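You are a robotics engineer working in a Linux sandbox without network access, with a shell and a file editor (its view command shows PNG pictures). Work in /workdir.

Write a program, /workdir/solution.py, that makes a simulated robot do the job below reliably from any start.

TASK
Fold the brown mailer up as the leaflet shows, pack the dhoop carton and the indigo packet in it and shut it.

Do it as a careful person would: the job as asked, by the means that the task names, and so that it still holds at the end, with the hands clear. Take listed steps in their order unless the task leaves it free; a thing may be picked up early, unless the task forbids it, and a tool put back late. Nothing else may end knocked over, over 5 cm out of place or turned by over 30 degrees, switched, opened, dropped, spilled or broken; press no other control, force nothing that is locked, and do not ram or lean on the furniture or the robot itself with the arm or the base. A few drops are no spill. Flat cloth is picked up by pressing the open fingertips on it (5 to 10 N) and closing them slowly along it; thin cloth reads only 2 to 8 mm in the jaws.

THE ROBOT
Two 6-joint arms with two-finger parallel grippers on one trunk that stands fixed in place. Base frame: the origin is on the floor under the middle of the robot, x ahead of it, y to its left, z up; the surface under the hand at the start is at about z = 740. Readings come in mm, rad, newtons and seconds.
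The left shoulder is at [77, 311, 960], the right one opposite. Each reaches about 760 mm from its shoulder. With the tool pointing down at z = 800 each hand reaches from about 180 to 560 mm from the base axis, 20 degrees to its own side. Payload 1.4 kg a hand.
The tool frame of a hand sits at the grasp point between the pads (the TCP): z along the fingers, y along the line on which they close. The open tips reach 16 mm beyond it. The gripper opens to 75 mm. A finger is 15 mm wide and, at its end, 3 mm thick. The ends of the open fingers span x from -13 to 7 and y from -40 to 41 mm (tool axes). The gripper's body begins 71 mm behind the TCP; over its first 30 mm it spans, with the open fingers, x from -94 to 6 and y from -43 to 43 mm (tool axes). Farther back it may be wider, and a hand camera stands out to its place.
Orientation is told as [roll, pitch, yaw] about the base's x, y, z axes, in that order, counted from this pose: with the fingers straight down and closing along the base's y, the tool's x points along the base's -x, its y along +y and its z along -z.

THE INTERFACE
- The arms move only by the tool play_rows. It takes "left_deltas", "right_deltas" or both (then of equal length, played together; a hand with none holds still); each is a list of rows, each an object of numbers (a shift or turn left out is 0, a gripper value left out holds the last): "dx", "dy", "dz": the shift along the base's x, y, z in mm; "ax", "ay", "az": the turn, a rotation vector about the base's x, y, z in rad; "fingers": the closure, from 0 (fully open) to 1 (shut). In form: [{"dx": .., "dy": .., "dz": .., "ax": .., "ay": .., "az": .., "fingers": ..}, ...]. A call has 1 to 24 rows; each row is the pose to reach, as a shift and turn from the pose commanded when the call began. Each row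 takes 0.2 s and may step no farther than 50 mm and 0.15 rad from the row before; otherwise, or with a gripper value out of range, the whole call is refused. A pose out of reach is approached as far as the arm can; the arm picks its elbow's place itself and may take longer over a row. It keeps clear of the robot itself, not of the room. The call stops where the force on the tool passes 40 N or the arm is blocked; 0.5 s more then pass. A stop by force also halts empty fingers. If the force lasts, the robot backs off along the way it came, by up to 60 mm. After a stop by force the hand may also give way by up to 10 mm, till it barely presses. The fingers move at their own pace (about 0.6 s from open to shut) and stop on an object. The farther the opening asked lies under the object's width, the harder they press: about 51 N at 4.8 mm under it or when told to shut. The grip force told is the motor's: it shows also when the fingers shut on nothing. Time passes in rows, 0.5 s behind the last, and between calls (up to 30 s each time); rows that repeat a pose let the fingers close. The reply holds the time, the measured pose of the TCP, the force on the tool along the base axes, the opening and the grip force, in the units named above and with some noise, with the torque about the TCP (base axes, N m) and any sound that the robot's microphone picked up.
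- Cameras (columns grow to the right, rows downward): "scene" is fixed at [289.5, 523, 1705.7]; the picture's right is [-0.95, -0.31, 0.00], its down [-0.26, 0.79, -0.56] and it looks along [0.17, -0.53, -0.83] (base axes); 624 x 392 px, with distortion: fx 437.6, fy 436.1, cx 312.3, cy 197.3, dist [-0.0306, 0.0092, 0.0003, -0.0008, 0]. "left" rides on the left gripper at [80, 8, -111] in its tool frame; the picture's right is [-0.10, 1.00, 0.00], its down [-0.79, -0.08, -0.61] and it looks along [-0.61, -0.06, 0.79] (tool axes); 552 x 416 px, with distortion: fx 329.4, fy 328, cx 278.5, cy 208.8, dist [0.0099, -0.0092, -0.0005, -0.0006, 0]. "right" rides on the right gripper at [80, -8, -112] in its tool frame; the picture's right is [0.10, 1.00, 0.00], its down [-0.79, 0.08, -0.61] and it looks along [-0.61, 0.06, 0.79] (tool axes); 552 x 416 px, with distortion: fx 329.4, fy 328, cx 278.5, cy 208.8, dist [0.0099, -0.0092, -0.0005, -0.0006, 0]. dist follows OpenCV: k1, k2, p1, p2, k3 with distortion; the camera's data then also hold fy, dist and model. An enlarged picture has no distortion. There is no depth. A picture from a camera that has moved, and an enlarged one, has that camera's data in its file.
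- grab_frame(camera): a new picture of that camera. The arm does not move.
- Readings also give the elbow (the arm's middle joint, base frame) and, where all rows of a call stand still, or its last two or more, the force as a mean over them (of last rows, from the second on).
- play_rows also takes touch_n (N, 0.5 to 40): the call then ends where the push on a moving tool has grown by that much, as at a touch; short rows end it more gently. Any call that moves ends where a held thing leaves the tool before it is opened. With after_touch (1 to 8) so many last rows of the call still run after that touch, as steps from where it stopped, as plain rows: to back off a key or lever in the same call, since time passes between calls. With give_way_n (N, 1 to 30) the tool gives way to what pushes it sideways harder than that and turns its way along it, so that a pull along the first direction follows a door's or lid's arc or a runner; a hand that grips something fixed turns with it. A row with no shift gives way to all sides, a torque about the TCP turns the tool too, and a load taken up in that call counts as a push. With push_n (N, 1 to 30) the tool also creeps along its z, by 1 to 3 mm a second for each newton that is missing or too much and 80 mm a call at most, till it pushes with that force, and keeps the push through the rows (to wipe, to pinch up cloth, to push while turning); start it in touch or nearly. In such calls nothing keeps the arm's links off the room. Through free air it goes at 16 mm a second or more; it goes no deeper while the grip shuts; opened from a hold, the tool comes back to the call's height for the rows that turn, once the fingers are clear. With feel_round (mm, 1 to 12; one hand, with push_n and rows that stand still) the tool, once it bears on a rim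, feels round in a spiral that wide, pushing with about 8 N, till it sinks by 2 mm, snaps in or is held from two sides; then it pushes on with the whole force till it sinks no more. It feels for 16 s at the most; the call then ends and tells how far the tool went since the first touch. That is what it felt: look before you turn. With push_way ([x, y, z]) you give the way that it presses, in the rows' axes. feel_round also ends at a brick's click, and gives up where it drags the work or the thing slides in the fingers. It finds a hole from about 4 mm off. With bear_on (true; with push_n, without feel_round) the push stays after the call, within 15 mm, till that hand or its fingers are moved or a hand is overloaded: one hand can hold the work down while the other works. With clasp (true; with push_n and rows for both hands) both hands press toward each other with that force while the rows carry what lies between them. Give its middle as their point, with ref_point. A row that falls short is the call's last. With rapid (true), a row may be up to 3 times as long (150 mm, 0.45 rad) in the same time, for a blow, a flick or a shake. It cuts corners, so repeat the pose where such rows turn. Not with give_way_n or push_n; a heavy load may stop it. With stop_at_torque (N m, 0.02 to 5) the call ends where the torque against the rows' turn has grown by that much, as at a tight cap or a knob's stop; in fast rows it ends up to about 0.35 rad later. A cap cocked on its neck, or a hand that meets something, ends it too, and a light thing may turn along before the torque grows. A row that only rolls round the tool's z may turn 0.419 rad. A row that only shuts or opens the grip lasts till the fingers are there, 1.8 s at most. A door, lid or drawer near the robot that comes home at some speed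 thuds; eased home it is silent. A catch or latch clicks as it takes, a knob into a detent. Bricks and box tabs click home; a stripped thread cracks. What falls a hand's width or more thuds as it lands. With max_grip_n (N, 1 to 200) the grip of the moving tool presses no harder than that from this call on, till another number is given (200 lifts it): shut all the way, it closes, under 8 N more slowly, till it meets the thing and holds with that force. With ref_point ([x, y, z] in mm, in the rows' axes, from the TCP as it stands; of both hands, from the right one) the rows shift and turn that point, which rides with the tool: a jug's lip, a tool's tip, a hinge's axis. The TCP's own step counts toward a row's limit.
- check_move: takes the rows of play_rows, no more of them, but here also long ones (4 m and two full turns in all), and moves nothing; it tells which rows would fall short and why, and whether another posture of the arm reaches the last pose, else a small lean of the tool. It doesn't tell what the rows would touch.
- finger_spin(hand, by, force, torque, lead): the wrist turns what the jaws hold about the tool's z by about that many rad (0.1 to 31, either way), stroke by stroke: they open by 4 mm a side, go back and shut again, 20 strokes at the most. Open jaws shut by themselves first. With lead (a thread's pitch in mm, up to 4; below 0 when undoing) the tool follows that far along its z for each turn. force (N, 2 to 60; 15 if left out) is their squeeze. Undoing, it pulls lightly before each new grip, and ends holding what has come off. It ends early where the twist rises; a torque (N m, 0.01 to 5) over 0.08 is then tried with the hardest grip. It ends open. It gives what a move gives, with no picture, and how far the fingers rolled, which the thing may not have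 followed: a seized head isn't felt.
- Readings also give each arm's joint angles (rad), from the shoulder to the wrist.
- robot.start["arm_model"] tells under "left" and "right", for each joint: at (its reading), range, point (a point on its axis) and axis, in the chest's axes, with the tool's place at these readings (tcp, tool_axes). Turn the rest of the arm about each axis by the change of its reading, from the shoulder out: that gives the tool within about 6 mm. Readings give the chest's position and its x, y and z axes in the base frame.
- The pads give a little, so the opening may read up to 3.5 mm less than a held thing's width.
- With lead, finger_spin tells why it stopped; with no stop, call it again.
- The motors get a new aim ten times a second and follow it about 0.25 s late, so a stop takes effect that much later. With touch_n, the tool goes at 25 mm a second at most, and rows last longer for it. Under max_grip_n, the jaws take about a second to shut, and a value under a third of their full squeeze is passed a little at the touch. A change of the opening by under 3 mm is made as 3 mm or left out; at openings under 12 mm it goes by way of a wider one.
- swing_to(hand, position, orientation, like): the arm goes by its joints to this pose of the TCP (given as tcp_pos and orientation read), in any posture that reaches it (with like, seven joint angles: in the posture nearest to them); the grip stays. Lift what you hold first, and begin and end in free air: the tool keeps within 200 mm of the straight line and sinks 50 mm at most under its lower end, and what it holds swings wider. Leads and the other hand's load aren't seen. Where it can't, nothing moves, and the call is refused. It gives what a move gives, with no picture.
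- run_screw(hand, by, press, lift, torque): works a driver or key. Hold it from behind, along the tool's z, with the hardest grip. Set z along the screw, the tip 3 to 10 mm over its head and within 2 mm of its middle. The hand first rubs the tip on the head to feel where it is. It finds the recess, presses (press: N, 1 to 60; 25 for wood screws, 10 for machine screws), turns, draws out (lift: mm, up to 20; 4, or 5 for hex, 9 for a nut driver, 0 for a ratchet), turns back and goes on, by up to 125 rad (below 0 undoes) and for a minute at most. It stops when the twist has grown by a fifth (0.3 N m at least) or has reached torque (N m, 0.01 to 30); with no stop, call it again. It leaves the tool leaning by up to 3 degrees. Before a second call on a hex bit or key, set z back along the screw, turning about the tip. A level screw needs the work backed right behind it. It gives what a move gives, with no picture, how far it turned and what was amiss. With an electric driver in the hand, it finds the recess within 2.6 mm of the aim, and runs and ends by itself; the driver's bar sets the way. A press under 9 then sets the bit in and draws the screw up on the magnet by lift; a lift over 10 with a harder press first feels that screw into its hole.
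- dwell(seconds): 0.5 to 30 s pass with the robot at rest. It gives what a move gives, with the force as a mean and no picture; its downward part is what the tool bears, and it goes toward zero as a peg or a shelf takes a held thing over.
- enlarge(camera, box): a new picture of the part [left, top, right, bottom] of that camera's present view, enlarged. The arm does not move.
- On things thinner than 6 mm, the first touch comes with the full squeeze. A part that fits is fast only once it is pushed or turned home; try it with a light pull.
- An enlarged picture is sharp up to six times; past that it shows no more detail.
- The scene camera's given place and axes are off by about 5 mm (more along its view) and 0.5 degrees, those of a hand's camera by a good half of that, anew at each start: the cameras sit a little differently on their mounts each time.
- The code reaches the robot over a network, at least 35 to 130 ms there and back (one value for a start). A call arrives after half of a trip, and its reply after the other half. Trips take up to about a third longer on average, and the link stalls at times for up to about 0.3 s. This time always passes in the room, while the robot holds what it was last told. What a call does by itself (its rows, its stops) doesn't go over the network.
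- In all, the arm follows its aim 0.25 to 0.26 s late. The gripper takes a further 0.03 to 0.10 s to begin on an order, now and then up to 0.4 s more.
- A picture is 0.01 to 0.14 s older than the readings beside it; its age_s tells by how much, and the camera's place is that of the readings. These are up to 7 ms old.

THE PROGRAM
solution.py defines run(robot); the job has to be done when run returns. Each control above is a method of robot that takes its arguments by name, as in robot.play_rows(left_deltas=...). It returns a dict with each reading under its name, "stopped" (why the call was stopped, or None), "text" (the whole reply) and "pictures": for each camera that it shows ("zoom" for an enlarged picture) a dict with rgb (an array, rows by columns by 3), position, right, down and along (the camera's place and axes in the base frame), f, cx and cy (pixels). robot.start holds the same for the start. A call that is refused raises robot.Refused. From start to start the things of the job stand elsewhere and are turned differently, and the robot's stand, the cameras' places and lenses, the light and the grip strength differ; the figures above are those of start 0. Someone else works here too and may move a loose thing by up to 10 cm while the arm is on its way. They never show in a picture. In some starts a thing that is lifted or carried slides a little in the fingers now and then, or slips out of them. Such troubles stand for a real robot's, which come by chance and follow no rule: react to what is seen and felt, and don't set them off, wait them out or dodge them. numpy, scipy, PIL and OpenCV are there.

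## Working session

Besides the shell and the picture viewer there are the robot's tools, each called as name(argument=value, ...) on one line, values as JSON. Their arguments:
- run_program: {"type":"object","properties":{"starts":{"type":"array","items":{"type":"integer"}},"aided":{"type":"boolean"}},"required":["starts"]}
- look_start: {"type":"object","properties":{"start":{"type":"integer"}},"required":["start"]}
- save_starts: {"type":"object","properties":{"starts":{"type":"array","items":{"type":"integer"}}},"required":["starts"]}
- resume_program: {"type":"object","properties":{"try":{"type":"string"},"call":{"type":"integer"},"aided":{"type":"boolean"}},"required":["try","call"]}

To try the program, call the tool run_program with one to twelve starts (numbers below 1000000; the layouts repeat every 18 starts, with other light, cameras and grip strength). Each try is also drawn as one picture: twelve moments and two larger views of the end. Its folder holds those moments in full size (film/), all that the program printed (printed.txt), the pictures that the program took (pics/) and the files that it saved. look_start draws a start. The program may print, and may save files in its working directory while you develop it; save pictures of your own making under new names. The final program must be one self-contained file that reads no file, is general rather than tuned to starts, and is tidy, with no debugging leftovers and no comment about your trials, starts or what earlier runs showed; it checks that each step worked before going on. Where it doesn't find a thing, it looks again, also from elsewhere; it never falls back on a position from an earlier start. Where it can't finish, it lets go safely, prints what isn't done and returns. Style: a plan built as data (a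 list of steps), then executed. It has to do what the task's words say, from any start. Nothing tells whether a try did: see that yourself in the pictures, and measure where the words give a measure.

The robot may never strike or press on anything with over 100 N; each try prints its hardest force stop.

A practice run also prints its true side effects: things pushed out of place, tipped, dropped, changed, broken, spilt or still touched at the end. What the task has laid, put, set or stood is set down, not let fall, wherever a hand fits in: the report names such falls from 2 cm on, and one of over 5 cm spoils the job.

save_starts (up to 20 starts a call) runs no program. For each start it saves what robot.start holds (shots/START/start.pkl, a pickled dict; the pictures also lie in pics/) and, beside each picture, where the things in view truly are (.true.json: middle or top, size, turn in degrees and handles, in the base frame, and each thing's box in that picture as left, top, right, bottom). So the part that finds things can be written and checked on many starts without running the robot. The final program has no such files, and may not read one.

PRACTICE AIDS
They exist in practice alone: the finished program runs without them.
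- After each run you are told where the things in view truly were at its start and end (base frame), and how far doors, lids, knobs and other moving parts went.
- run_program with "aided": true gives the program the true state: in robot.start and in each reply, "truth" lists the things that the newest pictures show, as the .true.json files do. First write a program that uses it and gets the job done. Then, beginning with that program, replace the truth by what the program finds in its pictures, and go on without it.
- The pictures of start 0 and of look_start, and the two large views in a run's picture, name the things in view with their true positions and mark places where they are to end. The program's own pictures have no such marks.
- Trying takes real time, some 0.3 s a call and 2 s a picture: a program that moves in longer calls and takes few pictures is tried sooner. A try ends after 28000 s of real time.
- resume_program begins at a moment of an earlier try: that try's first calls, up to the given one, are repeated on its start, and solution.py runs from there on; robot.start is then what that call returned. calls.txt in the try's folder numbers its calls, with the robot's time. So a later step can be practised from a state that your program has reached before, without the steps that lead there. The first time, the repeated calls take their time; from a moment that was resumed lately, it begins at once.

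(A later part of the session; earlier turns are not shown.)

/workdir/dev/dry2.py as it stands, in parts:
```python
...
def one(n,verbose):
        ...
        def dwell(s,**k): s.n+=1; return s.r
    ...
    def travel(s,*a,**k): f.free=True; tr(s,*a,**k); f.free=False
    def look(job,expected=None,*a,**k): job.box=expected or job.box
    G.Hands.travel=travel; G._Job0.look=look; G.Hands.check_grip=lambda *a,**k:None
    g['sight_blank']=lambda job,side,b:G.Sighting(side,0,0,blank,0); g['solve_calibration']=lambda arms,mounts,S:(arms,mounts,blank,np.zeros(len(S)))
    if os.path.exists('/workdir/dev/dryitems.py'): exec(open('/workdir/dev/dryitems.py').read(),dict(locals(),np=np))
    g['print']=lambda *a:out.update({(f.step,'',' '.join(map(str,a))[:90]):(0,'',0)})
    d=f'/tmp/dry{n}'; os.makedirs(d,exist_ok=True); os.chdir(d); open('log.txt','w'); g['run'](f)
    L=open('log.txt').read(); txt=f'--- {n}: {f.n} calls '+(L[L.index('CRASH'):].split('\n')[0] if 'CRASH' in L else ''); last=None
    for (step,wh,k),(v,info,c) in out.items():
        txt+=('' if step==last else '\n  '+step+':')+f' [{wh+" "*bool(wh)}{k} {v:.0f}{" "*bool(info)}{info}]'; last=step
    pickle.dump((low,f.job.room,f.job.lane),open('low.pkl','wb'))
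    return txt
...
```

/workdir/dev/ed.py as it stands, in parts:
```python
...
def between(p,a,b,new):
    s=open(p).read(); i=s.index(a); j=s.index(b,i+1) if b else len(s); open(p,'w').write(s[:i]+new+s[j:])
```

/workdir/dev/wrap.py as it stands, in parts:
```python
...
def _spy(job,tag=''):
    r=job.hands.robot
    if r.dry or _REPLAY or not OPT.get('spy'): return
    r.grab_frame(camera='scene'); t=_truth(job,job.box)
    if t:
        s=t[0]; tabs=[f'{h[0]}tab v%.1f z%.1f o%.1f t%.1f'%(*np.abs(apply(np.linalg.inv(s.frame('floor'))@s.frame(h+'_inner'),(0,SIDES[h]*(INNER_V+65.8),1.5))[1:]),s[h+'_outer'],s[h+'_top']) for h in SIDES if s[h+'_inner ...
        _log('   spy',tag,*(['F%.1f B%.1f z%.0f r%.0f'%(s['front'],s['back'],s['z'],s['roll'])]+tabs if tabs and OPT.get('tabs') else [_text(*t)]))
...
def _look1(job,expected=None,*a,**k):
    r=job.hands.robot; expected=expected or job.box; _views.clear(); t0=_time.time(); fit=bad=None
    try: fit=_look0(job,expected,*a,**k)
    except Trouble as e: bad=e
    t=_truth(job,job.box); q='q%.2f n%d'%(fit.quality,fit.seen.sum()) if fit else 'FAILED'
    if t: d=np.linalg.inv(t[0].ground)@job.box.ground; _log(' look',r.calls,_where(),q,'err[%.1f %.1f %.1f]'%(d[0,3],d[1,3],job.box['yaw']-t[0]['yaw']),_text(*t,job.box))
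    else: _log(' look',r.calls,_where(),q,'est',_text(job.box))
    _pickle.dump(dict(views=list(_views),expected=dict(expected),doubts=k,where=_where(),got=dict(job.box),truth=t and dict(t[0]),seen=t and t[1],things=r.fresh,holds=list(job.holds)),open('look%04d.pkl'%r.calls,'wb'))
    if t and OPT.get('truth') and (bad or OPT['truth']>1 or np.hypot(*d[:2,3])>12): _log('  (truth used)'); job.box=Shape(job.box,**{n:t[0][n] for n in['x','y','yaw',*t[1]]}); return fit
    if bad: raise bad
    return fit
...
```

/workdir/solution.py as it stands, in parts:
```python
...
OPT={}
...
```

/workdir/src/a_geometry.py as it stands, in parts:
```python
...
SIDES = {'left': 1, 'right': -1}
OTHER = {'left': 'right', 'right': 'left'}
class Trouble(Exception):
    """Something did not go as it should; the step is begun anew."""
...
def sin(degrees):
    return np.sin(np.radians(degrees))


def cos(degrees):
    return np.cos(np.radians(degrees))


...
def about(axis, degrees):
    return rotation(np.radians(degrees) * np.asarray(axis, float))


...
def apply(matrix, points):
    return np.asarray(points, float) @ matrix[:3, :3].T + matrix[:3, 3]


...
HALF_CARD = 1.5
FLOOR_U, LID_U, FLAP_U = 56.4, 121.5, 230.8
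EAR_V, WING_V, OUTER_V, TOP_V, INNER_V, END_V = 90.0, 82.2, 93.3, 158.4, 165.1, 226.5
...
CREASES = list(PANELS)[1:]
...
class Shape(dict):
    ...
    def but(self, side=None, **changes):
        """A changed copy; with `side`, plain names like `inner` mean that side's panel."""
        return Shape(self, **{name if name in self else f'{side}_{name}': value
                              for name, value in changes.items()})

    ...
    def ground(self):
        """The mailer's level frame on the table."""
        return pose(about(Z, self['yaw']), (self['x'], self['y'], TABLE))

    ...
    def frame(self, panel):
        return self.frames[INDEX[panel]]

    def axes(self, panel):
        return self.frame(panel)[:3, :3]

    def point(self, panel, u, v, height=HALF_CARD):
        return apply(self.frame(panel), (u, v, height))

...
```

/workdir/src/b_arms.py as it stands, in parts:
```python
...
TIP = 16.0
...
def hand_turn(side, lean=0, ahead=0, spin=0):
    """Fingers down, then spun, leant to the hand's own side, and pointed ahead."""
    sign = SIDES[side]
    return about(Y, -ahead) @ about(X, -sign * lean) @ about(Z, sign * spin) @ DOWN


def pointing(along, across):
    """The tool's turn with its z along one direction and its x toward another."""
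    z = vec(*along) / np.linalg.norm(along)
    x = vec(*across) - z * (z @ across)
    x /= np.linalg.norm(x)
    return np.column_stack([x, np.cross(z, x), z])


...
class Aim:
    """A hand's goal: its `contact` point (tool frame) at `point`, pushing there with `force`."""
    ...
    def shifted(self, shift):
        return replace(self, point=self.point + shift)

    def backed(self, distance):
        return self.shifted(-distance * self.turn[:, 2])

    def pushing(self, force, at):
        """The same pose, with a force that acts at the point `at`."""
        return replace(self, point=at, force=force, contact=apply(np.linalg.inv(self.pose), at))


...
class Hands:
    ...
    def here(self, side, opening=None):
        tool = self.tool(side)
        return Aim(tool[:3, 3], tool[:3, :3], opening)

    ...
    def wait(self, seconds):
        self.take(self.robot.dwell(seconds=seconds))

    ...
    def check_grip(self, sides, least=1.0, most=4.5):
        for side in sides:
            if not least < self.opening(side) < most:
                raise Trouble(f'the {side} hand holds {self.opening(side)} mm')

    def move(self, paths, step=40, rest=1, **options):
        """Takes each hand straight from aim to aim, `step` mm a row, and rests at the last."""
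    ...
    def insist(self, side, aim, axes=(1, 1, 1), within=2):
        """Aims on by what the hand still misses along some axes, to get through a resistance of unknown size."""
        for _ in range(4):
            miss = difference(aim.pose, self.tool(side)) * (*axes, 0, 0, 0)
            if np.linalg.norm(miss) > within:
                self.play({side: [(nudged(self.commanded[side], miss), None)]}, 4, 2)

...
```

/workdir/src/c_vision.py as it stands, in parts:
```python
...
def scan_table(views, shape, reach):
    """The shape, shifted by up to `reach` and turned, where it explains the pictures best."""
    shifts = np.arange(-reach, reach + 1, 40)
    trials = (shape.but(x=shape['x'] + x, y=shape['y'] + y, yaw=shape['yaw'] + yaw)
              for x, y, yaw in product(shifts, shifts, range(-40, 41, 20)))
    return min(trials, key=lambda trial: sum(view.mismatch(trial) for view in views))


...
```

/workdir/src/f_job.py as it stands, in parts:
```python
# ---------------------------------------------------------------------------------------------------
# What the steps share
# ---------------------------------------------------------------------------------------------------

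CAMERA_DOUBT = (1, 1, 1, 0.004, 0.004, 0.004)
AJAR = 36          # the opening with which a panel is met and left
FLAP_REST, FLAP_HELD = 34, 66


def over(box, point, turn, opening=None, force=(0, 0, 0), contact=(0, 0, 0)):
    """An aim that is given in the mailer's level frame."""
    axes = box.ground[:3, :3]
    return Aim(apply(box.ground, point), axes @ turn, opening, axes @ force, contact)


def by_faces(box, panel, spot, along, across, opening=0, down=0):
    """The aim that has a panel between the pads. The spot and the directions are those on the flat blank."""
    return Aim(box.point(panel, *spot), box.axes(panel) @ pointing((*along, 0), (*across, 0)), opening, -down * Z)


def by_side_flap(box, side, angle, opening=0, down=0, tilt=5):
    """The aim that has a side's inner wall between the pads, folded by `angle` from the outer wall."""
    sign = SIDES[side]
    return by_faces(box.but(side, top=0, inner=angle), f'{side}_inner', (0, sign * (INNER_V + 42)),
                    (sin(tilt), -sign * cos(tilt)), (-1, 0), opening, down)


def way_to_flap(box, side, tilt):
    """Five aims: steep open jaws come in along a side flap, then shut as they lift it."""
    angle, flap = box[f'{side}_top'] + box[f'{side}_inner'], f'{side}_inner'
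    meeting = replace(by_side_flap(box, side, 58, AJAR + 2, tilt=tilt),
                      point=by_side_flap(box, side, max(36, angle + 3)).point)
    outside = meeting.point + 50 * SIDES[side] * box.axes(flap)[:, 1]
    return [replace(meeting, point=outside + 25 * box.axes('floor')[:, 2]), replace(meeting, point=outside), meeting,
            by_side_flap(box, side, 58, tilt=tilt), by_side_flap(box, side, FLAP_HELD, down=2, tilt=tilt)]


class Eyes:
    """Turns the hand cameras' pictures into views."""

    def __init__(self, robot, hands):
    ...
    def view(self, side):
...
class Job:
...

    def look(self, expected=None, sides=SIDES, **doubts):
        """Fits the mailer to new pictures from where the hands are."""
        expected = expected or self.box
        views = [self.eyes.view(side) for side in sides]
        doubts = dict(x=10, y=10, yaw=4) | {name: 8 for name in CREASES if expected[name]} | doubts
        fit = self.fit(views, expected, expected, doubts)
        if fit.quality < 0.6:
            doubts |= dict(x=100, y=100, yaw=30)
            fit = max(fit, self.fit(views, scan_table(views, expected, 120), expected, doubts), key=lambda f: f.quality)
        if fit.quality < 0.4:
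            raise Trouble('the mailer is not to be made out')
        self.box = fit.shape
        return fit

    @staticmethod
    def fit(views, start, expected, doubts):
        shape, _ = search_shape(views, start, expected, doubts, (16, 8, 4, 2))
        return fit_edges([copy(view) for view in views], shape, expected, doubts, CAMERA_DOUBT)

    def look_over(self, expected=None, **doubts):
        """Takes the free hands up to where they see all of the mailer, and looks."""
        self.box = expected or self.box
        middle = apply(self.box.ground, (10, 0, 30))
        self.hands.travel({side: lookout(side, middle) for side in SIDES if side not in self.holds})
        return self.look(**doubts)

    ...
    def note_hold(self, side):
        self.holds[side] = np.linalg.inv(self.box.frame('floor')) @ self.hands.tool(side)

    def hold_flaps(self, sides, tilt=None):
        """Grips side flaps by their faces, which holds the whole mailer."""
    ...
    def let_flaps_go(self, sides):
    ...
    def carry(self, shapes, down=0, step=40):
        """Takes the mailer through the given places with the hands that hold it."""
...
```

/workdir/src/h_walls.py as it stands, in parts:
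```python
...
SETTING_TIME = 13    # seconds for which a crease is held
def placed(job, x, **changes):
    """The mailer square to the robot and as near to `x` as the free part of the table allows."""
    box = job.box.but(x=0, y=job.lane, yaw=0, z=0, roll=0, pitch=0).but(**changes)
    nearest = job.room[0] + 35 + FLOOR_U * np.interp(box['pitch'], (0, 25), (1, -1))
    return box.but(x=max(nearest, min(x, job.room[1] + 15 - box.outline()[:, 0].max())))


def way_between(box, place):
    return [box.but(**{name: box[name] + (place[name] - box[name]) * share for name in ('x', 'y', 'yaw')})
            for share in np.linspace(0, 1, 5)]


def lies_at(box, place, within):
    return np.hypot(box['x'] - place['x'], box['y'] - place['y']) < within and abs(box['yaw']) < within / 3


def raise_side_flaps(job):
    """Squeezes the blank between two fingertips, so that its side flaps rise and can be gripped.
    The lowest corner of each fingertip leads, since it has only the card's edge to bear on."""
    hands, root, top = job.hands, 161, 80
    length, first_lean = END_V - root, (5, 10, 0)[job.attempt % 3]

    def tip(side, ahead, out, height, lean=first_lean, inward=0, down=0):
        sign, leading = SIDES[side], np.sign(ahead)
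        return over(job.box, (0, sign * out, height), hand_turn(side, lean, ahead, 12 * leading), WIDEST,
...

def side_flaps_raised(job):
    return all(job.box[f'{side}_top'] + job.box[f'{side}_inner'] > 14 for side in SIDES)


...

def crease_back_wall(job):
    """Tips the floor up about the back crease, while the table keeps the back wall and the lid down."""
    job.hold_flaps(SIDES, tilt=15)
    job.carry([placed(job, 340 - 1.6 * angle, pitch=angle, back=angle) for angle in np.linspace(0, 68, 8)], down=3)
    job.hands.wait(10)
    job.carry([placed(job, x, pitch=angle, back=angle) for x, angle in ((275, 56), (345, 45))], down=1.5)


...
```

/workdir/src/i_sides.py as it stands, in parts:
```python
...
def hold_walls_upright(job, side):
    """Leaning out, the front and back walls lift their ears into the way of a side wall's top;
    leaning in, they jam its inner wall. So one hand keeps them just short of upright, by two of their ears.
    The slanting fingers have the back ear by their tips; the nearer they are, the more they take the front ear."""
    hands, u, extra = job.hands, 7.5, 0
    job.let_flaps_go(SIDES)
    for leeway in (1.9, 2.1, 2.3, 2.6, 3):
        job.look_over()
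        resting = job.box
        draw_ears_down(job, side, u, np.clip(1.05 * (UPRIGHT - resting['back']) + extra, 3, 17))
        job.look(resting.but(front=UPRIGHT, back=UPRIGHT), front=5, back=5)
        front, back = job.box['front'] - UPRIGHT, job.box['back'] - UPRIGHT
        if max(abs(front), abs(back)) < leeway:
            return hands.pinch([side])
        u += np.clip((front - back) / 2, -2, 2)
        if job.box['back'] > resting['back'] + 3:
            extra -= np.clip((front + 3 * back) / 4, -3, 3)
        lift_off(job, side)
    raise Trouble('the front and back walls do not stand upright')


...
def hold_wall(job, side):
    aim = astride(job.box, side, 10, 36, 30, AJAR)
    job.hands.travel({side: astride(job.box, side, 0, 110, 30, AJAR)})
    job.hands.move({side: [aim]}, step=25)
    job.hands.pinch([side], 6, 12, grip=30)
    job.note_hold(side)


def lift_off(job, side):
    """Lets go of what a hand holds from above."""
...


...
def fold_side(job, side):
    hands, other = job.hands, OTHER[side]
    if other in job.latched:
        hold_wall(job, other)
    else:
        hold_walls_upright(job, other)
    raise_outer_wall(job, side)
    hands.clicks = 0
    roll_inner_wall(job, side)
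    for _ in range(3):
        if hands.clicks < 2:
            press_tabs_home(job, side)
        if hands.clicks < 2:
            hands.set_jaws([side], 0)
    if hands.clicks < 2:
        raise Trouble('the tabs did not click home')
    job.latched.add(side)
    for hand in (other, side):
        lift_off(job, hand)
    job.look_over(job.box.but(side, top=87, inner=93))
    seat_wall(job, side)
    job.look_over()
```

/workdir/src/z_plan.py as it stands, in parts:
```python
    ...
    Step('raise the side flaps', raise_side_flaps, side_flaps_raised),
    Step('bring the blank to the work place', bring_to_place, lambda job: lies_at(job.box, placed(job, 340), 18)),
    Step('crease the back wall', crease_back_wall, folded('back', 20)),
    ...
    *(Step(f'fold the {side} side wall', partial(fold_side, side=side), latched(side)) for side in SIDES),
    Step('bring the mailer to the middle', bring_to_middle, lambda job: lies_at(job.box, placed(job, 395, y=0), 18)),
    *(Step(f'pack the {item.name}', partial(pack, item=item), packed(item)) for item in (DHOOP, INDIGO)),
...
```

```bash
cd /workdir && cat > /tmp/e.py <<'E'
import sys; sys.path.insert(0,'dev'); from ed import *
p='src/h_walls.py'
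sub(p,'''def raise_side_flaps(job):''','''def keep_at(job, place, within=21):
    """Takes the mailer to a place, if it has strayed from there, with the hands that hold it."""
    if not lies_at(job.box, place, within):
        job.carry(way_between(job.box, place)[1:], down=1, step=12)
        job.look_over()


def raise_side_flaps(job):''')
between(p,'def side_flaps_raised','def crease_back_wall','''def side_flaps_raised(job, least=9):
    return all(job.box[f'{side}_top'] + job.box[f'{side}_inner'] > least for side in SIDES)


def bring_to_place(job):
    if job.attempt and not side_flaps_raised(job, 20):
        raise_side_flaps(job)
    job.hold_flaps(SIDES)
    job.carry(way_between(job.box, placed(job, 340))[1:], step=15)
    job.let_flaps_go(SIDES)
    job.look_over()


''')
sub(p,'''        job.look_over()
    first, resting''','''        job.look_over()
    keep_at(job, placed(job, 385))
    first, resting''')
p='src/i_sides.py'
sub(p,'''    job.let_flaps_go(SIDES)
    for leeway in (1.9, 2.1, 2.3, 2.6, 3):''','''    if not lies_at(job.box, placed(job, 385), 24):
        job.hold_flaps([side])
        keep_at(job, placed(job, 385))
    job.let_flaps_go(SIDES)
    for leeway in (2.3, 2.5, 2.8, 3.2, 3.6):''')
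sub(p,'''        hold_wall(job, other)
    else:''','''        hold_wall(job, other)
        keep_at(job, placed(job, 385), 30)
    else:''')
sub('src/z_plan.py',"lies_at(job.box, placed(job, 340), 18)","lies_at(job.box, placed(job, 340), 30)")
p='src/f_job.py'
between(p,"    def look(self","    @staticmethod",'''    def look(self, expected=None, sides=SIDES, others=(), **doubts):
        """Fits the mailer to new pictures from where the hands are. `others` are further shapes that it may have."""
        expected = expected or self.box
        views = [self.eyes.view(side) for side in sides]
        doubts = dict(x=10, y=10, yaw=4) | {name: 8 for name in CREASES if expected[name]} | doubts
        fits = [self.fit(views, shape, shape, doubts) for shape in (expected, *others)]
        if all(fit.quality < 0.6 for fit in fits):
            doubts |= dict(x=100, y=100, yaw=30)
            fits.append(self.fit(views, scan_table(views, expected, 120), expected, doubts))
        fit = max(fits, key=lambda each: each.quality)
        if fit.quality < 0.4:
            raise Trouble('the mailer is not to be made out')
        self.box = fit.shape
        return fit

''')
open('src/k_lid.py','w').write('''# ---------------------------------------------------------------------------------------------------
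# Steps: the lid
# ---------------------------------------------------------------------------------------------------

WING_SWEEP = ((0, 55, 1), (20, 55, 3.5), (45, 55, 3.5), (70, 55, 3), (95, 55, 3), (120, 52, 3),
              (140, 38, 2), (160, 24, 1))      # angle, opening, force
RAISED, ENTERED = 30, 67                      # the lid's angle as the tuck flap is bent, and once that is in


def on_lid(box, side, s, v, off=0):
    """The point `s` from the lid's crease and `v` to a side, `off` the lid toward its inside."""
    return box.point('lid', LID_U + s, SIDES[side] * v, HALF_CARD + off)


def along_lid(box, side, slant=74, skew=0):
    """The tool's turn in the plane of the lid, pointing in from a side; `skew` eases the wrist."""
    return box.axes('lid') @ pointing((-cos(slant), -sin(slant) * SIDES[side], -sin(skew)), -X)


def standing(box, angle):
    """The mailer with its lid at an angle from the table."""
    return box.but(lid=angle - box['back'])


def by_lid_edge(box, opening=0, force=(0, 0, 0)):
    return Aim(on_lid(box, 'right', 68, 84), along_lid(box, 'right'), opening, force)


def by_folded_wing(box, side, force=(0, 0, 0)):
    return Aim(on_lid(box, side, 58, 56, 1.5), along_lid(box, side), 0, force, TIP * Z)


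def behind_wing(box, side, angle, opening, force=0, gap=0):
    """The tip of the finger that is on the lid's inside, on the outside of a wing."""
    wing, turn = f'{side}_wing', along_lid(box, side)
    box = box.but(**{wing: angle})
    return Aim(box.point(wing, LID_U + 58, SIDES[side] * (WING_V + 35), -1 - gap), turn, opening,
               force * box.axes(wing)[:, 2], (0, np.sign(turn[:, 1] @ box.axes('lid')[:, 2]) * (opening / 2 + 1), TIP))


def aside(box, side, aim):
    """An aim drawn back from the lid."""
    return replace(aim.backed(55), turn=along_lid(box, side, skew=10))


def come_beside_lid(job):
    box = standing(job.box, max(88, job.box['back'] + job.box['lid']))
    job.hands.travel({side: over(box, (10, 250 * sign, 240), hand_turn(side, 35, 10)) for side, sign in SIDES.items()}, rest=0)
    job.hands.travel({side: Aim(on_lid(box, side, 90, 205), along_lid(box, side, 62, 10), 60) for side in SIDES})


def bring_to_middle(job):
    hold_wall(job, 'left')
    job.carry(way_between(job.box, placed(job, 395, y=0))[1:], down=1, step=12)
    lift_off(job, 'left')
    job.look_over()


def in_the_middle(job):
    return lies_at(job.box, placed(job, 395, y=0), 21)


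def raise_lid(job):
    """The right hand grips the lid across the crease of its wing, and stands it up."""
    hands, box = job.hands, job.box
    angle = box['back'] + box['lid']
    meeting = by_lid_edge(standing(box, angle + 3), 60)
    hands.move({'right': [aside(standing(box, max(angle, 82)), 'right', meeting.backed(17)),
                          replace(meeting, turn=along_lid(standing(box, max(angle, 72)), 'right', skew=4))]})
    angles = np.linspace(max(angle, 64), 94, 4)
    hands.move({'right': [by_lid_edge(standing(box, angles[0]))]}, rest=3)
    hands.check_grip(['right'])
    hands.move({'right': [by_lid_edge(standing(box, each), force=-Z) for each in angles[1:]]})
    job.box = standing(box, 94)


def pinch_wings(job, sides, holder=None):
    """Sweeps wings over and pinches them to the lid. The push on a single one is taken up by the other hand."""
    hands, box = job.hands, job.box
    first = max(0, min(box[f'{side}_wing'] for side in sides) - 5)
    behind = {side: behind_wing(box, side, first, 55, gap=15) for side in sides}
    hands.move({side: [aside(box, side, aim), aim] for side, aim in behind.items()})
    sweeps = {side: [behind_wing(box, side, *each) for each in WING_SWEEP if each[0] >= first] for side in sides}
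    if holder:
        sweeps[OTHER[sides[0]]] = [holder.pushing(holder.force - 0.6 * aim.force, aim.point) for aim in sweeps[sides[0]]]
    hands.move(sweeps, step=9)
    hands.move({side: [by_folded_wing(box, side)] for side in sides}, rest=4)
    hands.check_grip(sides, 3.2, 10)
    job.box = box.but(**{f'{side}_wing': 172 for side in sides})


def fold_wings(job):
    """Folds both wings flat onto the lid. The left hand keeps its pinch, and with it the lid."""
    hands = job.hands
    job.look_over()
    if job.box['lid'] < 0 and not in_the_middle(job):
        bring_to_middle(job)
    come_beside_lid(job)
    if job.box['right_wing'] > 45:
        pinch_wings(job, list(SIDES))
    else:
        raise_lid(job)
        pinch_wings(job, ['left'], by_lid_edge(job.box, force=-0.5 * Z))
        hands.move({'right': [by_lid_edge(job.box, AJAR)]}, rest=2)
        hands.move({'right': [aside(job.box, 'right', by_lid_edge(job.box, AJAR).backed(35))]})
        pinch_wings(job, ['right'], by_folded_wing(job.box, 'left', 0 * Z))
    hands.wait(SETTING_TIME)
    leaving = [behind_wing(job.box, 'right', *each) for each in ((150, 40), (125, 55), (100, 60), (100, 60, 0, 20))]
    hands.move({'right': leaving + [aside(job.box, 'right', leaving[-1])]}, step=15)
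    job.box = job.box.but(right_wing=103)
    job.note_hold('left')


def behind_flap(box, lid, flap, reach=47, force=0, gap=0):
    """The right fingertips on the outside of the tuck flap, `reach` from its crease."""
    box = box.but(lid=lid, flap=flap)
    ahead = np.interp(lid + min(flap, 115), (30, 150, 175), (5, 45, 60))
    return Aim(box.point('flap', FLAP_U + reach, 10, HALF_CARD - 5 - gap),
               box.ground[:3, :3] @ hand_turn('right', 25, ahead), 0, force * box.axes('flap')[:, 2], TIP * Z)


def on_top(box, lid, s, force=0, gap=0):
    """The right fingertips on the outside of the lid."""
    box = box.but(lid=lid)
    return Aim(on_lid(box, 'right', s, 5, -2 - gap), box.ground[:3, :3] @ hand_turn('right', 15, 15), 0,
               force * (box.axes('lid')[:, 2] - Z) / 2, TIP * Z)


def tuck_flap_in(job):
    """The right hand bends the tuck flap against the wings, and keeps it there as the left lowers the lid."""
    hands, box = job.hands, job.box
    hold = np.linalg.inv(box.frame('lid')) @ hands.tool('left')

    def push(*path):
        sweep = [behind_flap(box, *each) for each in path]
        tools = [box.but(lid=each[0]).frame('lid') @ hold for each in path]
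        hands.move({'right': sweep, 'left': [Aim(tool[:3, 3], tool[:3, :3], 0).pushing(-2 * Z - aim.force, aim.point)
                                             for tool, aim in zip(tools, sweep)]}, step=12)

    def flap_felt():
        s, _, off = apply(hold @ np.linalg.inv(hands.tool('left')) @ hands.tool('right'), TIP * Z)
        return np.degrees(np.arctan2(off - HALF_CARD, s - FLAP_U)) + 6

    lid, flap, force = box['lid'], box['flap'], 3.5
    hands.travel({'right': behind_flap(box, lid, flap, 90, gap=30)}, rest=0)
    hands.move({'right': [behind_flap(box, lid, flap, gap=gap) for gap in (25, 8)]}, rest=2)
    hands.insist('right', behind_flap(box, lid, flap, gap=8))
    for _ in range(20):
        push((lid, flap + 14, 47 - flap / 25, force))
        before, flap = flap, flap_felt()
        force = min(force + 1, 8) if flap < before + 5 else 3.5
        if flap > 103:
            break
    else:
        raise Trouble('the tuck flap does not bend')
    push((lid, 125, 42, 6.5))
    push((42, 128, 42, 7), (50, 128, 40, 7))
    push((56, 128, 38, 7), (60, 128, 36, 7))
    push((64, 122, 32, 6), (ENTERED + 1, 112, 28, 4))
    push((ENTERED + 1, 100, 28, 0, 15), (ENTERED + 1, 100, -30, 0, 30))
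    entered = box.but(lid=ENTERED, flap=101)
    job.look_over(entered, sides=['right'], others=[entered.but(flap=60), entered.but(lid=58)])


def shut_lid(job):
    """The left hand brings the lid down by its folded wing. Once the flap is in, the right hand takes over."""
    hands = job.hands
    if 'left' not in job.holds:
        fold_wings(job)
    for _ in range(3):
        box = placed(job, 460, y=0, lid=RAISED, flap=min(job.box['flap'], 60))
        hands.move({'left': [by_folded_wing(each, 'left', -2 * Z) for each in way_between(job.box.but(lid=RAISED), box)[2:]],
                    'right': [over(box, (-20, -230, 220), hand_turn('right', 35, 10), contact=TIP * Z)] * 3}, step=25)
        job.look_over(box, sides=['right'], flap=20, lid=5)
        tuck_flap_in(job)
        if job.box['flap'] > 85 and job.box['lid'] > ENTERED - 5:
            break
    else:
        raise Trouble('the tuck flap does not go in')
    box, lid = job.box, job.box['lid']
    hands.travel({'right': on_top(box, lid, 26, gap=50)}, rest=0)
    hands.move({'right': [on_top(box, lid, 26, gap=12)]}, step=15, rest=0)
    hands.move({'right': [on_top(box, lid, 26, 7)]}, step=6)
    del job.holds['left']
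    hands.move({'left': [hands.here('left')]}, step=10)
    leaving = hands.here('left', 22)
    leaving = Aim(apply(leaving.pose, TIP * Z), about(box.ground[:3, 0], 12) @ leaving.turn, 22, contact=TIP * Z)
    hands.move({'left': [leaving]}, step=5, rest=2)
    hands.move({'left': [leaving.backed(70), over(box, (0, 220, 150), hand_turn('left', 50, 20), contact=TIP * Z)]}, step=12)
    for lid, force in ((75, 11), (83, 15), (90, 20)):
        hands.move({'right': [on_top(box, lid, 26, force)]}, step=6)
    hands.move({'right': [on_top(box, 90, 26, gap=25), on_top(box, 90, 92, gap=25)]}, step=20, rest=0)
    hands.move({'right': [on_top(box, 90, 92), on_top(box, 90, 92, 10)]}, step=6, rest=3)
    hands.move({'right': [on_top(box, 90, 92, gap=5), on_top(box, 90, 92, gap=80)]}, step=20)
    shut = box.but(lid=90, flap=90, left_wing=100, right_wing=100)
    job.look_over(shut, others=[shut.but(lid=70, flap=100), shut.but(lid=54, flap=60)])
''')
sub('src/z_plan.py',"lambda job: lies_at(job.box, placed(job, 395, y=0), 18)","in_the_middle")
sub('src/f_job.py',"def look_over(self, expected=None, **doubts):","def look_over(self, expected=None, **options):")
sub('src/f_job.py',"return self.look(**doubts)","return self.look(**options)")
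sub('dev/wrap.py',"doubts=k,","doubts={a:b for a,b in k.items() if a!='others'},")
E
python3 /tmp/e.py; cat dev/dryitems.py | head -20 | cut -c1-200; ./b; OMP_NUM_THREADS=1 python3 dev/dry2.py 7 j=wings j=shut -h -v| grep -v 'side wall' | cut -c1-250
```

```text
_pr=f.play_rows
def _p(**k):
    r=_pr(**k); j=f.job
    if j.room:
        P=np.array([j.box.point(n,*(np.array(a)+(np.array(b)-a)*t)) for n,p in G.PANELS.items() for a,b in zip(p.outline,p.outline[1:]+p.outline[:1]) for t in(0,.25,.5,.75)]); low.append(('B '+f.step,
        for it,W in TRUE.items():
            if it.name in f.step or W[2,3]>741 or 'see that' in f.step: continue
            for st_,Q in low[seen[0]:]:
                if len(Q):
                    d=np.linalg.norm(np.maximum(np.abs(G.apply(np.linalg.inv(W),Q)[:,:2])-np.array(it.size[:2])/2,0),axis=1).min()
                    if d<14: f.note(('blank' if st_[0]=='B' else 'hand')+' near '+it.name[:5],d)
        seen[0]=len(low)
    return r
seen=[0]
f.play_rows=_p
TRUE={it:G.lying(*T[it.name]['centre'][:2],T[it.name]['yaw']) for it in (G.DHOOP,G.INDIGO)}
LEFT={0:420,6:340,10:340,11:340}.get(n,max(340,T['dhoop carton']['centre'][1]+60))
class _V:
    def project(s,P): return np.c_[P[:,0]/2,P[:,1]/2+400],None
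def _bare(v):
241 fold the  l j4 65..76 j5 59..70 j6 23..32 d3 r j4 67..70 j5 59..86 j6 -13..19 d5
242 fold the  l j4 65..66 j5 54..58 j6 -6..16 d7 r j4 68..70 j5 54..57 j6 -12..11 d8
243 fold the  l j4 35..63 j5 29..52 j6 -72..-11 d6 r j4 44..67 j5 28..52 j6 -81..-17 d6
244 fold the  r j4 26..37 j5 17..23 j6 -73..-51 d11
245 fold the  r j4 39..54 j5 14..16 j6 -64..-57 d15
246 fold the  r j4 6..45 j5 15..19 j6 -64..-63 d9
247 fold the  l j4 12..25 j5 17..23 j6 -74..-65 d13
248 fold the  l j4 -14..24 j5 15..23 j6 -74..-48 d5 r j4 4..7 j5 18..21 j6 -63..-63 d1
249 fold the  l j4 -11..-11 j5 22..22 j6 -49..-49 d2
250 fold the  r j4 6..6 j5 18..18 j6 -63..-63 d1
251 fold the  r j4 8..17 j5 16..18 j6 -71..-65 d5
252 fold the  r j4 23..40 j5 16..16 j6 -87..-75 d8
253 fold the  l j4 -13..-11 j5 20..25 j6 -49..-49 d1 r j4 -4..39 j5 15..20 j6 -87..-56 d5
254 fold the  r j4 -1..-1 j5 19..19 j6 -58..-58 d3
256 fold the  r j4 -2..19 j5 16..20 j6 -76..-57 d7
257 shut the  l j4 -32..-12 j5 22..27 j6 -63..-50 d5 r j4 13..68 j5 20..54 j6 -63..-6 d9
258 shut the  r j4 71..79 j5 55..59 j6 -0..18 d6
259 shut the  r j4 79..86 j5 62..71 j6 21..30 d13
260 shut the  r j4 61..84 j5 70..70 j6 29..30 d21
261 shut the  r j4 76..88 j5 70..70 j6 29..29 d2
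262 shut the  r j4 87..88 j5 70..70 j6 29..30 d21
263 shut the  r j4 88..88 j5 70..70 j6 29..30 d0
264 shut the  r j4 88..88 j5 70..70 j6 30..30 d0
265 shut the  r j4 88..88 j5 70..70 j6 30..30 d0
266 shut the  r j4 88..88 j5 70..70 j6 30..30 d0
267 shut the  r j4 88..88 j5 70..70 j6 30..30 d0
268 shut the  r j4 88..88 j5 70..70 j6 30..30 d0
269 shut the  l j4 -24..-24 j5 25..27 j6 -63..-61 d0 r j4 79..88 j5 70..74 j6 29..30 d33
270 shut the  l j4 -25..-25 j5 27..27 j6 -61..-61 d0 r j4 72..78 j5 74..76 j6 29..29 d5
271 shut the  l j4 -25..-22 j5 19..27 j6 -62..-61 d0 r j4 3..65 j5 77..94 j6 28..31 d14
272 shut the  l j4 -22..-21 j5 18..19 j6 -62..-62 d0 r j4 -8..1 j5 94..97 j6 25..27 d2
273 shut the  l j4 -50..-27 j5 18..20 j6 -69..-63 d6 r j4 -34..-13 j5 98..105 j6 22..25 d6
274 shut the  l j4 -64..-58 j5 21..22 j6 -73..-71 d9 r j4 -48..-42 j5 107..108 j6 20..21 d9
275 shut the  l j4 -77..-67 j5 23..26 j6 -77..-74 d3 r j4 -48..-47 j5 108..108 j6 20..21 d1
276 shut the  l j4 -78..-78 j5 27..31 j6 -78..-77 d1 r j4 -45..-22 j5 105..107 j6 22..25 d3
277 shut the  r j4 -13..79 j5 59..100 j6 18..25 d9
278 shut the  r j4 59..76 j5 62..84 j6 19..28 d6
279 shut the  r j4 47..54 j5 84..84 j6 28..29 d6
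280 shut the  r j4 47..47 j5 84..85 j6 28..28 d1
281 shut the  l j4 -78..-78 j5 31..31 j6 -78..-78 d0
282 shut the  l j4 -63..-49 j5 34..38 j6 -94..-87 d15
283 shut the  l j4 -48..44 j5 30..38 j6 -106..-13 d7
284 shut the  l j4 44..44 j5 38..38 j6 -13..-13 d0
285 shut the  r j4 47..48 j5 85..86 j6 28..28 d0
286 shut the  r j4 48..48 j5 86..87 j6 27..27 d0
287 shut the  r j4 47..48 j5 87..89 j6 26..27 d0
288 shut the  r j4 36..47 j5 84..88 j6 27..33 d7
289 shut the  r j4 32..35 j5 86..88 j6 32..33 d1
290 shut the  r j4 32..48 j5 86..87 j6 32..33 d4
291 shut the  l j4 48..79 j5 41..59 j6 -9..18 d5 r j4 51..79 j5 59..82 j6 18..31 d4
--- 7: 291 calls 
  see that the indigo packet is out of the way: [put (0, 15, 0) [ 510. -389.  740.] 0]
  fold up the front wall: [play_once lim lj4 1]
  pack the dhoop carton: [put (180, 15, 0) [385. -14. 743.] 0]
  pack the indigo packet: [put (0, 15, 0) [385. -14. 761.] 0]
  shut the lid: [play_once r hits flap -1] [play_once lim rj4 0] [play_once IK r -176] [play_once lim rj3 0] [play_once r hits lid 7] [play_once r hits right_wing 17]
```

```bash
cd /workdir && cat > /tmp/e.py <<'E'
import sys; sys.path.insert(0,'dev'); from ed import *
p='src/k_lid.py'
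sub(p,"RAISED, ENTERED = 30, 67 ","RAISED, ENTERED = 40, 67 ")
sub(p,"(30, 150, 175), (5, 45, 60))","(40, 150, 175), (15, 45, 60))")
sub(p,'''    hands.travel({'right': behind_flap(box, lid, flap, 90, gap=30)}, rest=0)
''','''    hands.travel({'right': behind_flap(box, lid, flap, 70, gap=35).shifted(-100 * Y)}, rest=0)
''')
sub(p,"push((42, 128, 42, 7), (50, 128, 40, 7))","push((50, 128, 40, 7))")
sub(p,"placed(job, 460, y=0","placed(job, 450, y=0")
E
python3 /tmp/e.py; ./b; OMP_NUM_THREADS=1 python3 dev/dry2.py 7 j=shut -h -v| grep -v 'side wall' | cut -c1-250 | awk 'NR<8 || /^ /'; OMP_NUM_THREADS=1 python3 dev/dry2.py 3 11 0 -h -v | grep -E 'wings|shut|---'| cut -c1-250
```

```text
257 shut the  l j4 -47..-14 j5 22..29 j6 -66..-50 d4 r j4 13..67 j5 20..54 j6 -63..-6 d9
258 shut the  r j4 69..77 j5 55..59 j6 -0..18 d6
259 shut the  r j4 55..71 j5 62..71 j6 19..20 d5
260 shut the  r j4 47..53 j5 73..77 j6 24..32 d7
261 shut the  l j4 -41..-41 j5 27..29 j6 -65..-64 d0 r j4 41..46 j5 77..79 j6 32..33 d3
262 shut the  l j4 -41..-41 j5 25..28 j6 -65..-64 d1 r j4 15..35 j5 81..89 j6 32..33 d7
263 shut the  l j4 -40..-39 j5 23..25 j6 -65..-65 d1 r j4 -8..8 j5 92..97 j6 28..31 d8
  see that the indigo packet is out of the way: [put (0, 15, 0) [ 510. -389.  740.] 0]
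  fold up the front wall: [play_once lim lj4 1]
  pack the dhoop carton: [put (180, 15, 0) [385. -14. 743.] 0]
  pack the indigo packet: [put (0, 15, 0) [385. -14. 761.] 0]
  shut the lid: [play_once r hits flap 8] [play_once r hits lid 6] [play_once r hits right_wing 16]
--- 3: 270 calls 
  shut the lid: [play_once r hits flap 8] [play_once r hits lid 6] [play_once r hits right_wing 16]
--- 11: 291 calls 
  shut the lid: [play_once r hits flap 8] [play_once r hits lid 6] [play_once r hits right_wing 16]
--- 0: 298 calls 
  shut the lid: [play_once r hits flap 8] [play_once r hits lid 6] [play_once r hits right_wing 16]
```

```bash
cd /workdir && sed -i 's/{" "\*bool(info)}{info}\]/{" "*bool(info)}{info}{f" @{c}"*verbose}]/' dev/dry2.py && OMP_NUM_THREADS=1 python3 dev/dry2.py 7 j=shut -h -v| grep -E 'shut the lid:|^27[0-9]' | cut -c1-150
```

```text
270 shut the  r j4 56..74 j5 62..84 j6 19..28 d6
271 shut the  r j4 45..52 j5 84..84 j6 28..29 d5
272 shut the  r j4 45..45 j5 84..85 j6 29..29 d1
273 shut the  l j4 -80..-80 j5 32..32 j6 -78..-78 d0
274 shut the  l j4 -65..-51 j5 35..39 j6 -94..-87 d16
275 shut the  l j4 -50..43 j5 30..38 j6 -106..-13 d7
276 shut the  l j4 43..43 j5 38..38 j6 -13..-13 d0
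277 shut the  r j4 45..46 j5 85..86 j6 28..28 d0
278 shut the  r j4 46..46 j5 86..87 j6 28..28 d0
279 shut the  r j4 45..46 j5 87..89 j6 27..28 d0
  shut the lid: [play_once r hits flap 8 @269] [play_once r hits lid 6 @269] [play_once r hits right_wing 16 @269]
```

```bash
cd /workdir && sed -i 's/(ENTERED + 1, 100, -30, 0, 30))/(ENTERED + 1, 100, -65, 0, 35))/' src/k_lid.py && ./b && OMP_NUM_THREADS=1 python3 dev/dry2.py 7 -h -v| grep -E 'shut the lid:|wings' | cut -c1-150; cat > dev/settle.py <<'E'
_run1=_run0
def _run0(r):
    _run1(r); r.dwell(seconds=30); OPT['spy']=1; _spy(r.job,'after 30s')
E
./b "runs/084_start19:wings" spy=2 moves=1 in=push +dev/settle.py
```

```text
  shut the lid: [play_once r hits flap 16 @258]
resume runs/084_start19 391 fold the wings
```

resume_program(try="runs/084_start19", call=391, aided=true)

```text
start 19: the program ran to its end; ended at 920 s after 80 calls; force stops 0; side effects: none; picture: runs/087_start19/film.png
truly, at the start (base frame, mm): brown mailer middle [332.0, 98.0, 741.0], turned -103.0 degrees; dhoop carton middle [603.0, 239.0, 749.0], turned 90.0 degrees; brown mailer inside top [336.0, 97.0, 743.0], turned -103.0 degrees; indigo packet middle [561.0, -287.0, 751.0], turned -27.0 degrees; yellow t-shirt middle [444.0, -760.0, 742.0], its own corners (two of the hem, then the upper outer ends) [[239.0, -911.0, 742.0], [240.0, -610.0, 743.0], [546.0, -530.0, 743.0], [546.0, -991.0, 743.0]], the middle of its top edge [625.0, -760.0, 742.0], 100% lying open; brown mailer left inner wall middle [377.0, 290.0, 741.0], turned to 0.0 degrees (shut 90.0, open 0.0); brown mailer left wall top middle [369.0, 256.0, 741.0], turned to 0.0 degrees (shut 90.0, open 0.0); brown mailer left front ear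 middle [273.0, 231.0, 741.0], turned to -0.0 degrees (shut 90.0, open 0.0); brown mailer left outer wall middle [361.0, 221.0, 741.0], turned to -0.0 degrees (shut 90.0, open 0.0); brown mailer left back ear middle [444.0, 190.0, 741.0], turned to 0.0 degrees (shut 90.0, open 0.0)
truly, at the end (base frame, mm): brown mailer middle [450.0, -2.0, 741.0], turned -83.0 degrees; brown mailer left wall top middle [439.0, 87.0, 807.0], turned to 90.3 degrees (shut 90.0, open 0.0); brown mailer right wall top middle [461.0, -92.0, 806.0], turned to 92.9 degrees (shut 90.0, open 0.0); brown mailer left lid wing middle [442.0, 74.0, 781.0], turned to 103.3 degrees (shut 90.0, open 0.0); brown mailer right lid wing middle [461.0, -78.0, 781.0], turned to 103.1 degrees (shut 90.0, open 0.0); brown mailer left outer wall middle [438.0, 90.0, 774.0], turned to 89.6 degrees (shut 90.0, open 0.0); brown mailer left inner wall middle [439.0, 83.0, 774.0], turned to 89.1 degrees (shut 90.0, open 0.0); brown mailer right front ear middle [430.0, -96.0, 773.0], turned to 89.5 degrees (shut 90.0, open 0.0); brown mailer lid middle [450.0, -2.0, 804.0], turned to 91.3 degrees (shut 90.0, open 0.0); brown mailer left front ear middle [407.0, 83.0, 773.0], turned to 89.5 degrees (shut 90.0, open 0.0); brown mailer right outer wall middle [462.0, -95.0, 774.0], turned to 89.6 degrees (shut 90.0, open 0.0); brown mailer right inner wall middle [461.0, -88.0, 774.0], turned to 86.4 degrees (shut 90.0, open 0.0); brown mailer front wall middle [394.0, -10.0, 774.0], turned to 89.3 degrees (shut 90.0, open 0.0); brown mailer tuck flap middle [397.0, -9.0, 773.0], turned to 88.3 degrees (shut 90.0, open 0.0); brown mailer back wall middle [505.0, 5.0, 774.0], turned to 91.1 degrees (shut 90.0,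 open 0.0); mailer leaflet middle [777.0, 19.0, 873.0], turned -87.0 degrees
truly, parts that move: brown mailer left inner wall turns from 90 (shut) to 0 (open) degrees: 0 at the start, 0 to 108.5 on the way, 89.1 at the end; brown mailer left wall top turns from 90 (shut) to 0 (open) degrees: 0 at the start, 0 to 94.2 on the way, 90.3 at the end; brown mailer left front ear turns from 90 (shut) to 0 (open) degrees: -0 at the start, -6.7 to 145 on the way, 89.5 at the end; brown mailer left outer wall turns from 90 (shut) to 0 (open) degrees: -0 at the start, -5.3 to 90.4 on the way, 89.6 at the end; brown mailer left back ear turns from 90 (shut) to 0 (open) degrees: 0 at the start, -20.7 to 145.6 on the way, 89.5 at the end; brown mailer back wall turns from 90 (shut) to 0 (open) degrees: -0 at the start, -0.2 to 145.3 on the way, 91.1 at the end; brown mailer front wall turns from 90 (shut) to 0 (open) degrees: 0 at the start, -1.4 to 139.4 on the way, 89.3 at the end; brown mailer right outer wall turns from 90 (shut) to 0 (open) degrees: -0 at the start, -5.2 to 90.4 on the way, 89.6 at the end
```

```bash
cd /workdir && ./sm 087 391 500 | sed -E 's/ [lr](fe|be|o|t|i)=(8[5-9]|9[0-4])(\([^)]*\))?//g; s/ e \[[^]]*\]//g; s/ w0.0 g3.//; s/ w[45].. g5.//; s/ lw=172 rw=103//; s/ p-?0 r-?0//' | cut -c1-150
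```

```text
look 394 fold_wings q0.87 n654 err[1.4 -0.3 0.2] 400,1,-0 y1.0 L=-40(-3)(+7) lw=-1(-3)
== shut the lid call 410 t=814 real 105
look 413 shut_lid q0.69 n243 err[3.6 0.8 0.1] 443,-8,-0 y2.9(-11)(+5) L=37(-5) T=-0(+3)(-3) lw=172(+3) rw=103
421 push r [-46,11,186] F [4,0,4] w0.0 g41 l [18,59,111] F [-2,0,0] | 444,-7,-0 y2.9 L=37 T=13
423 push r [-46,12,182] F [3,1,3] w0.0 g41 l [18,59,111] F [-2,1,0] | 444,-7,-0 y2.9 L=38 T=15
425 push r [-48,11,179] F [5,1,5] w0.0 g41 l [18,59,112] F [-3,0,0] | 444,-7,0 y2.9 L=37 T=19
427 push r [-46,12,177] F [4,0,4] w0.0 g41 l [17,58,111] F [-1,0,0] | 444,-7,-0 y2.9 L=38 T=20
429 push r [-48,10,176] F [2,1,4] w0.0 g41 l [17,59,112] F [-2,0,0] | 444,-7,-0 y2.9 L=37 T=22
431 push r [-57,8,168] F [3,0,4] w0.0 g41 l [17,59,112] F [-1,1,-4] | 443,-7,0 y2.9 L=37 T=36
433 push r [-58,8,157] F [1,-1,4] w0.0 g41 l [16,58,111] F [0,1,0] | 443,-7,-0 y2.9 L=38 T=50
435 push r [-58,8,148] F [1,1,4] w0.0 g41 l [16,58,112] F [-2,-1,0] | 443,-7,-0 y2.8 L=38 T=62
437 push r [-54,7,138] F [1,-1,5] w0.0 g41 l [15,57,111] F [1,-1,0] | 443,-7,-0 y2.8 L=38 T=75
439 push r [-48,6,130] F [-2,0,3] w0.0 g40 l [15,56,111] F [1,1,0] | 443,-7,-0 y2.9 L=38 T=87
441 push r [-40,6,122] F [-3,-1,2] w0.0 g40 l [14,56,111] F [4,0,0] | 444,-7,-0 y3.2 L=37 T=105
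443 push r [-32,5,119] F [-9,-3,4] w0.0 g40 l [14,56,111] F [6,1,-1] | 446,-7,-0 y3.9 L=37 T=115
445 push r [-38,12,95] F [-7,0,2] w0.0 g41 l [6,58,99] F [8,0,2] | 452,-4,0 y6.9 L=55 T=115
447 push r [-41,10,82] F [-7,-1,0] w0.0 g41 l [0,58,89] F [9,0,3] | 454,-3,0 y7.5 L=66 T=115
449 push r [-51,9,75] F [-4,-1,-1] w0.0 g41 l [-3,60,76] F [4,0,3] | 452,-2,-0 y7.4 L=74 T=102
451 push r [-88,10,163] F [0,0,-1] w0.0 g41 l [-1,61,76] F [-1,1,2] | 452,-2,-0 y7.4 L=75 T=101
look 453 shut_lid/tuck_flap_in q0.83 n196 err[-0.2 -2.5 0.1] 452,-2,-0 y7.4(+4) L=75(-6) T=101(-6)(-3) lw=172(+3) rw=103
look 469 shut_lid q0.81 n523 err[1.2 -2.3 0.0] 450,-2,-0 y7.4 L=91 T=88(-4) lw=103(-4) rw=103(-3)
end real 275
```

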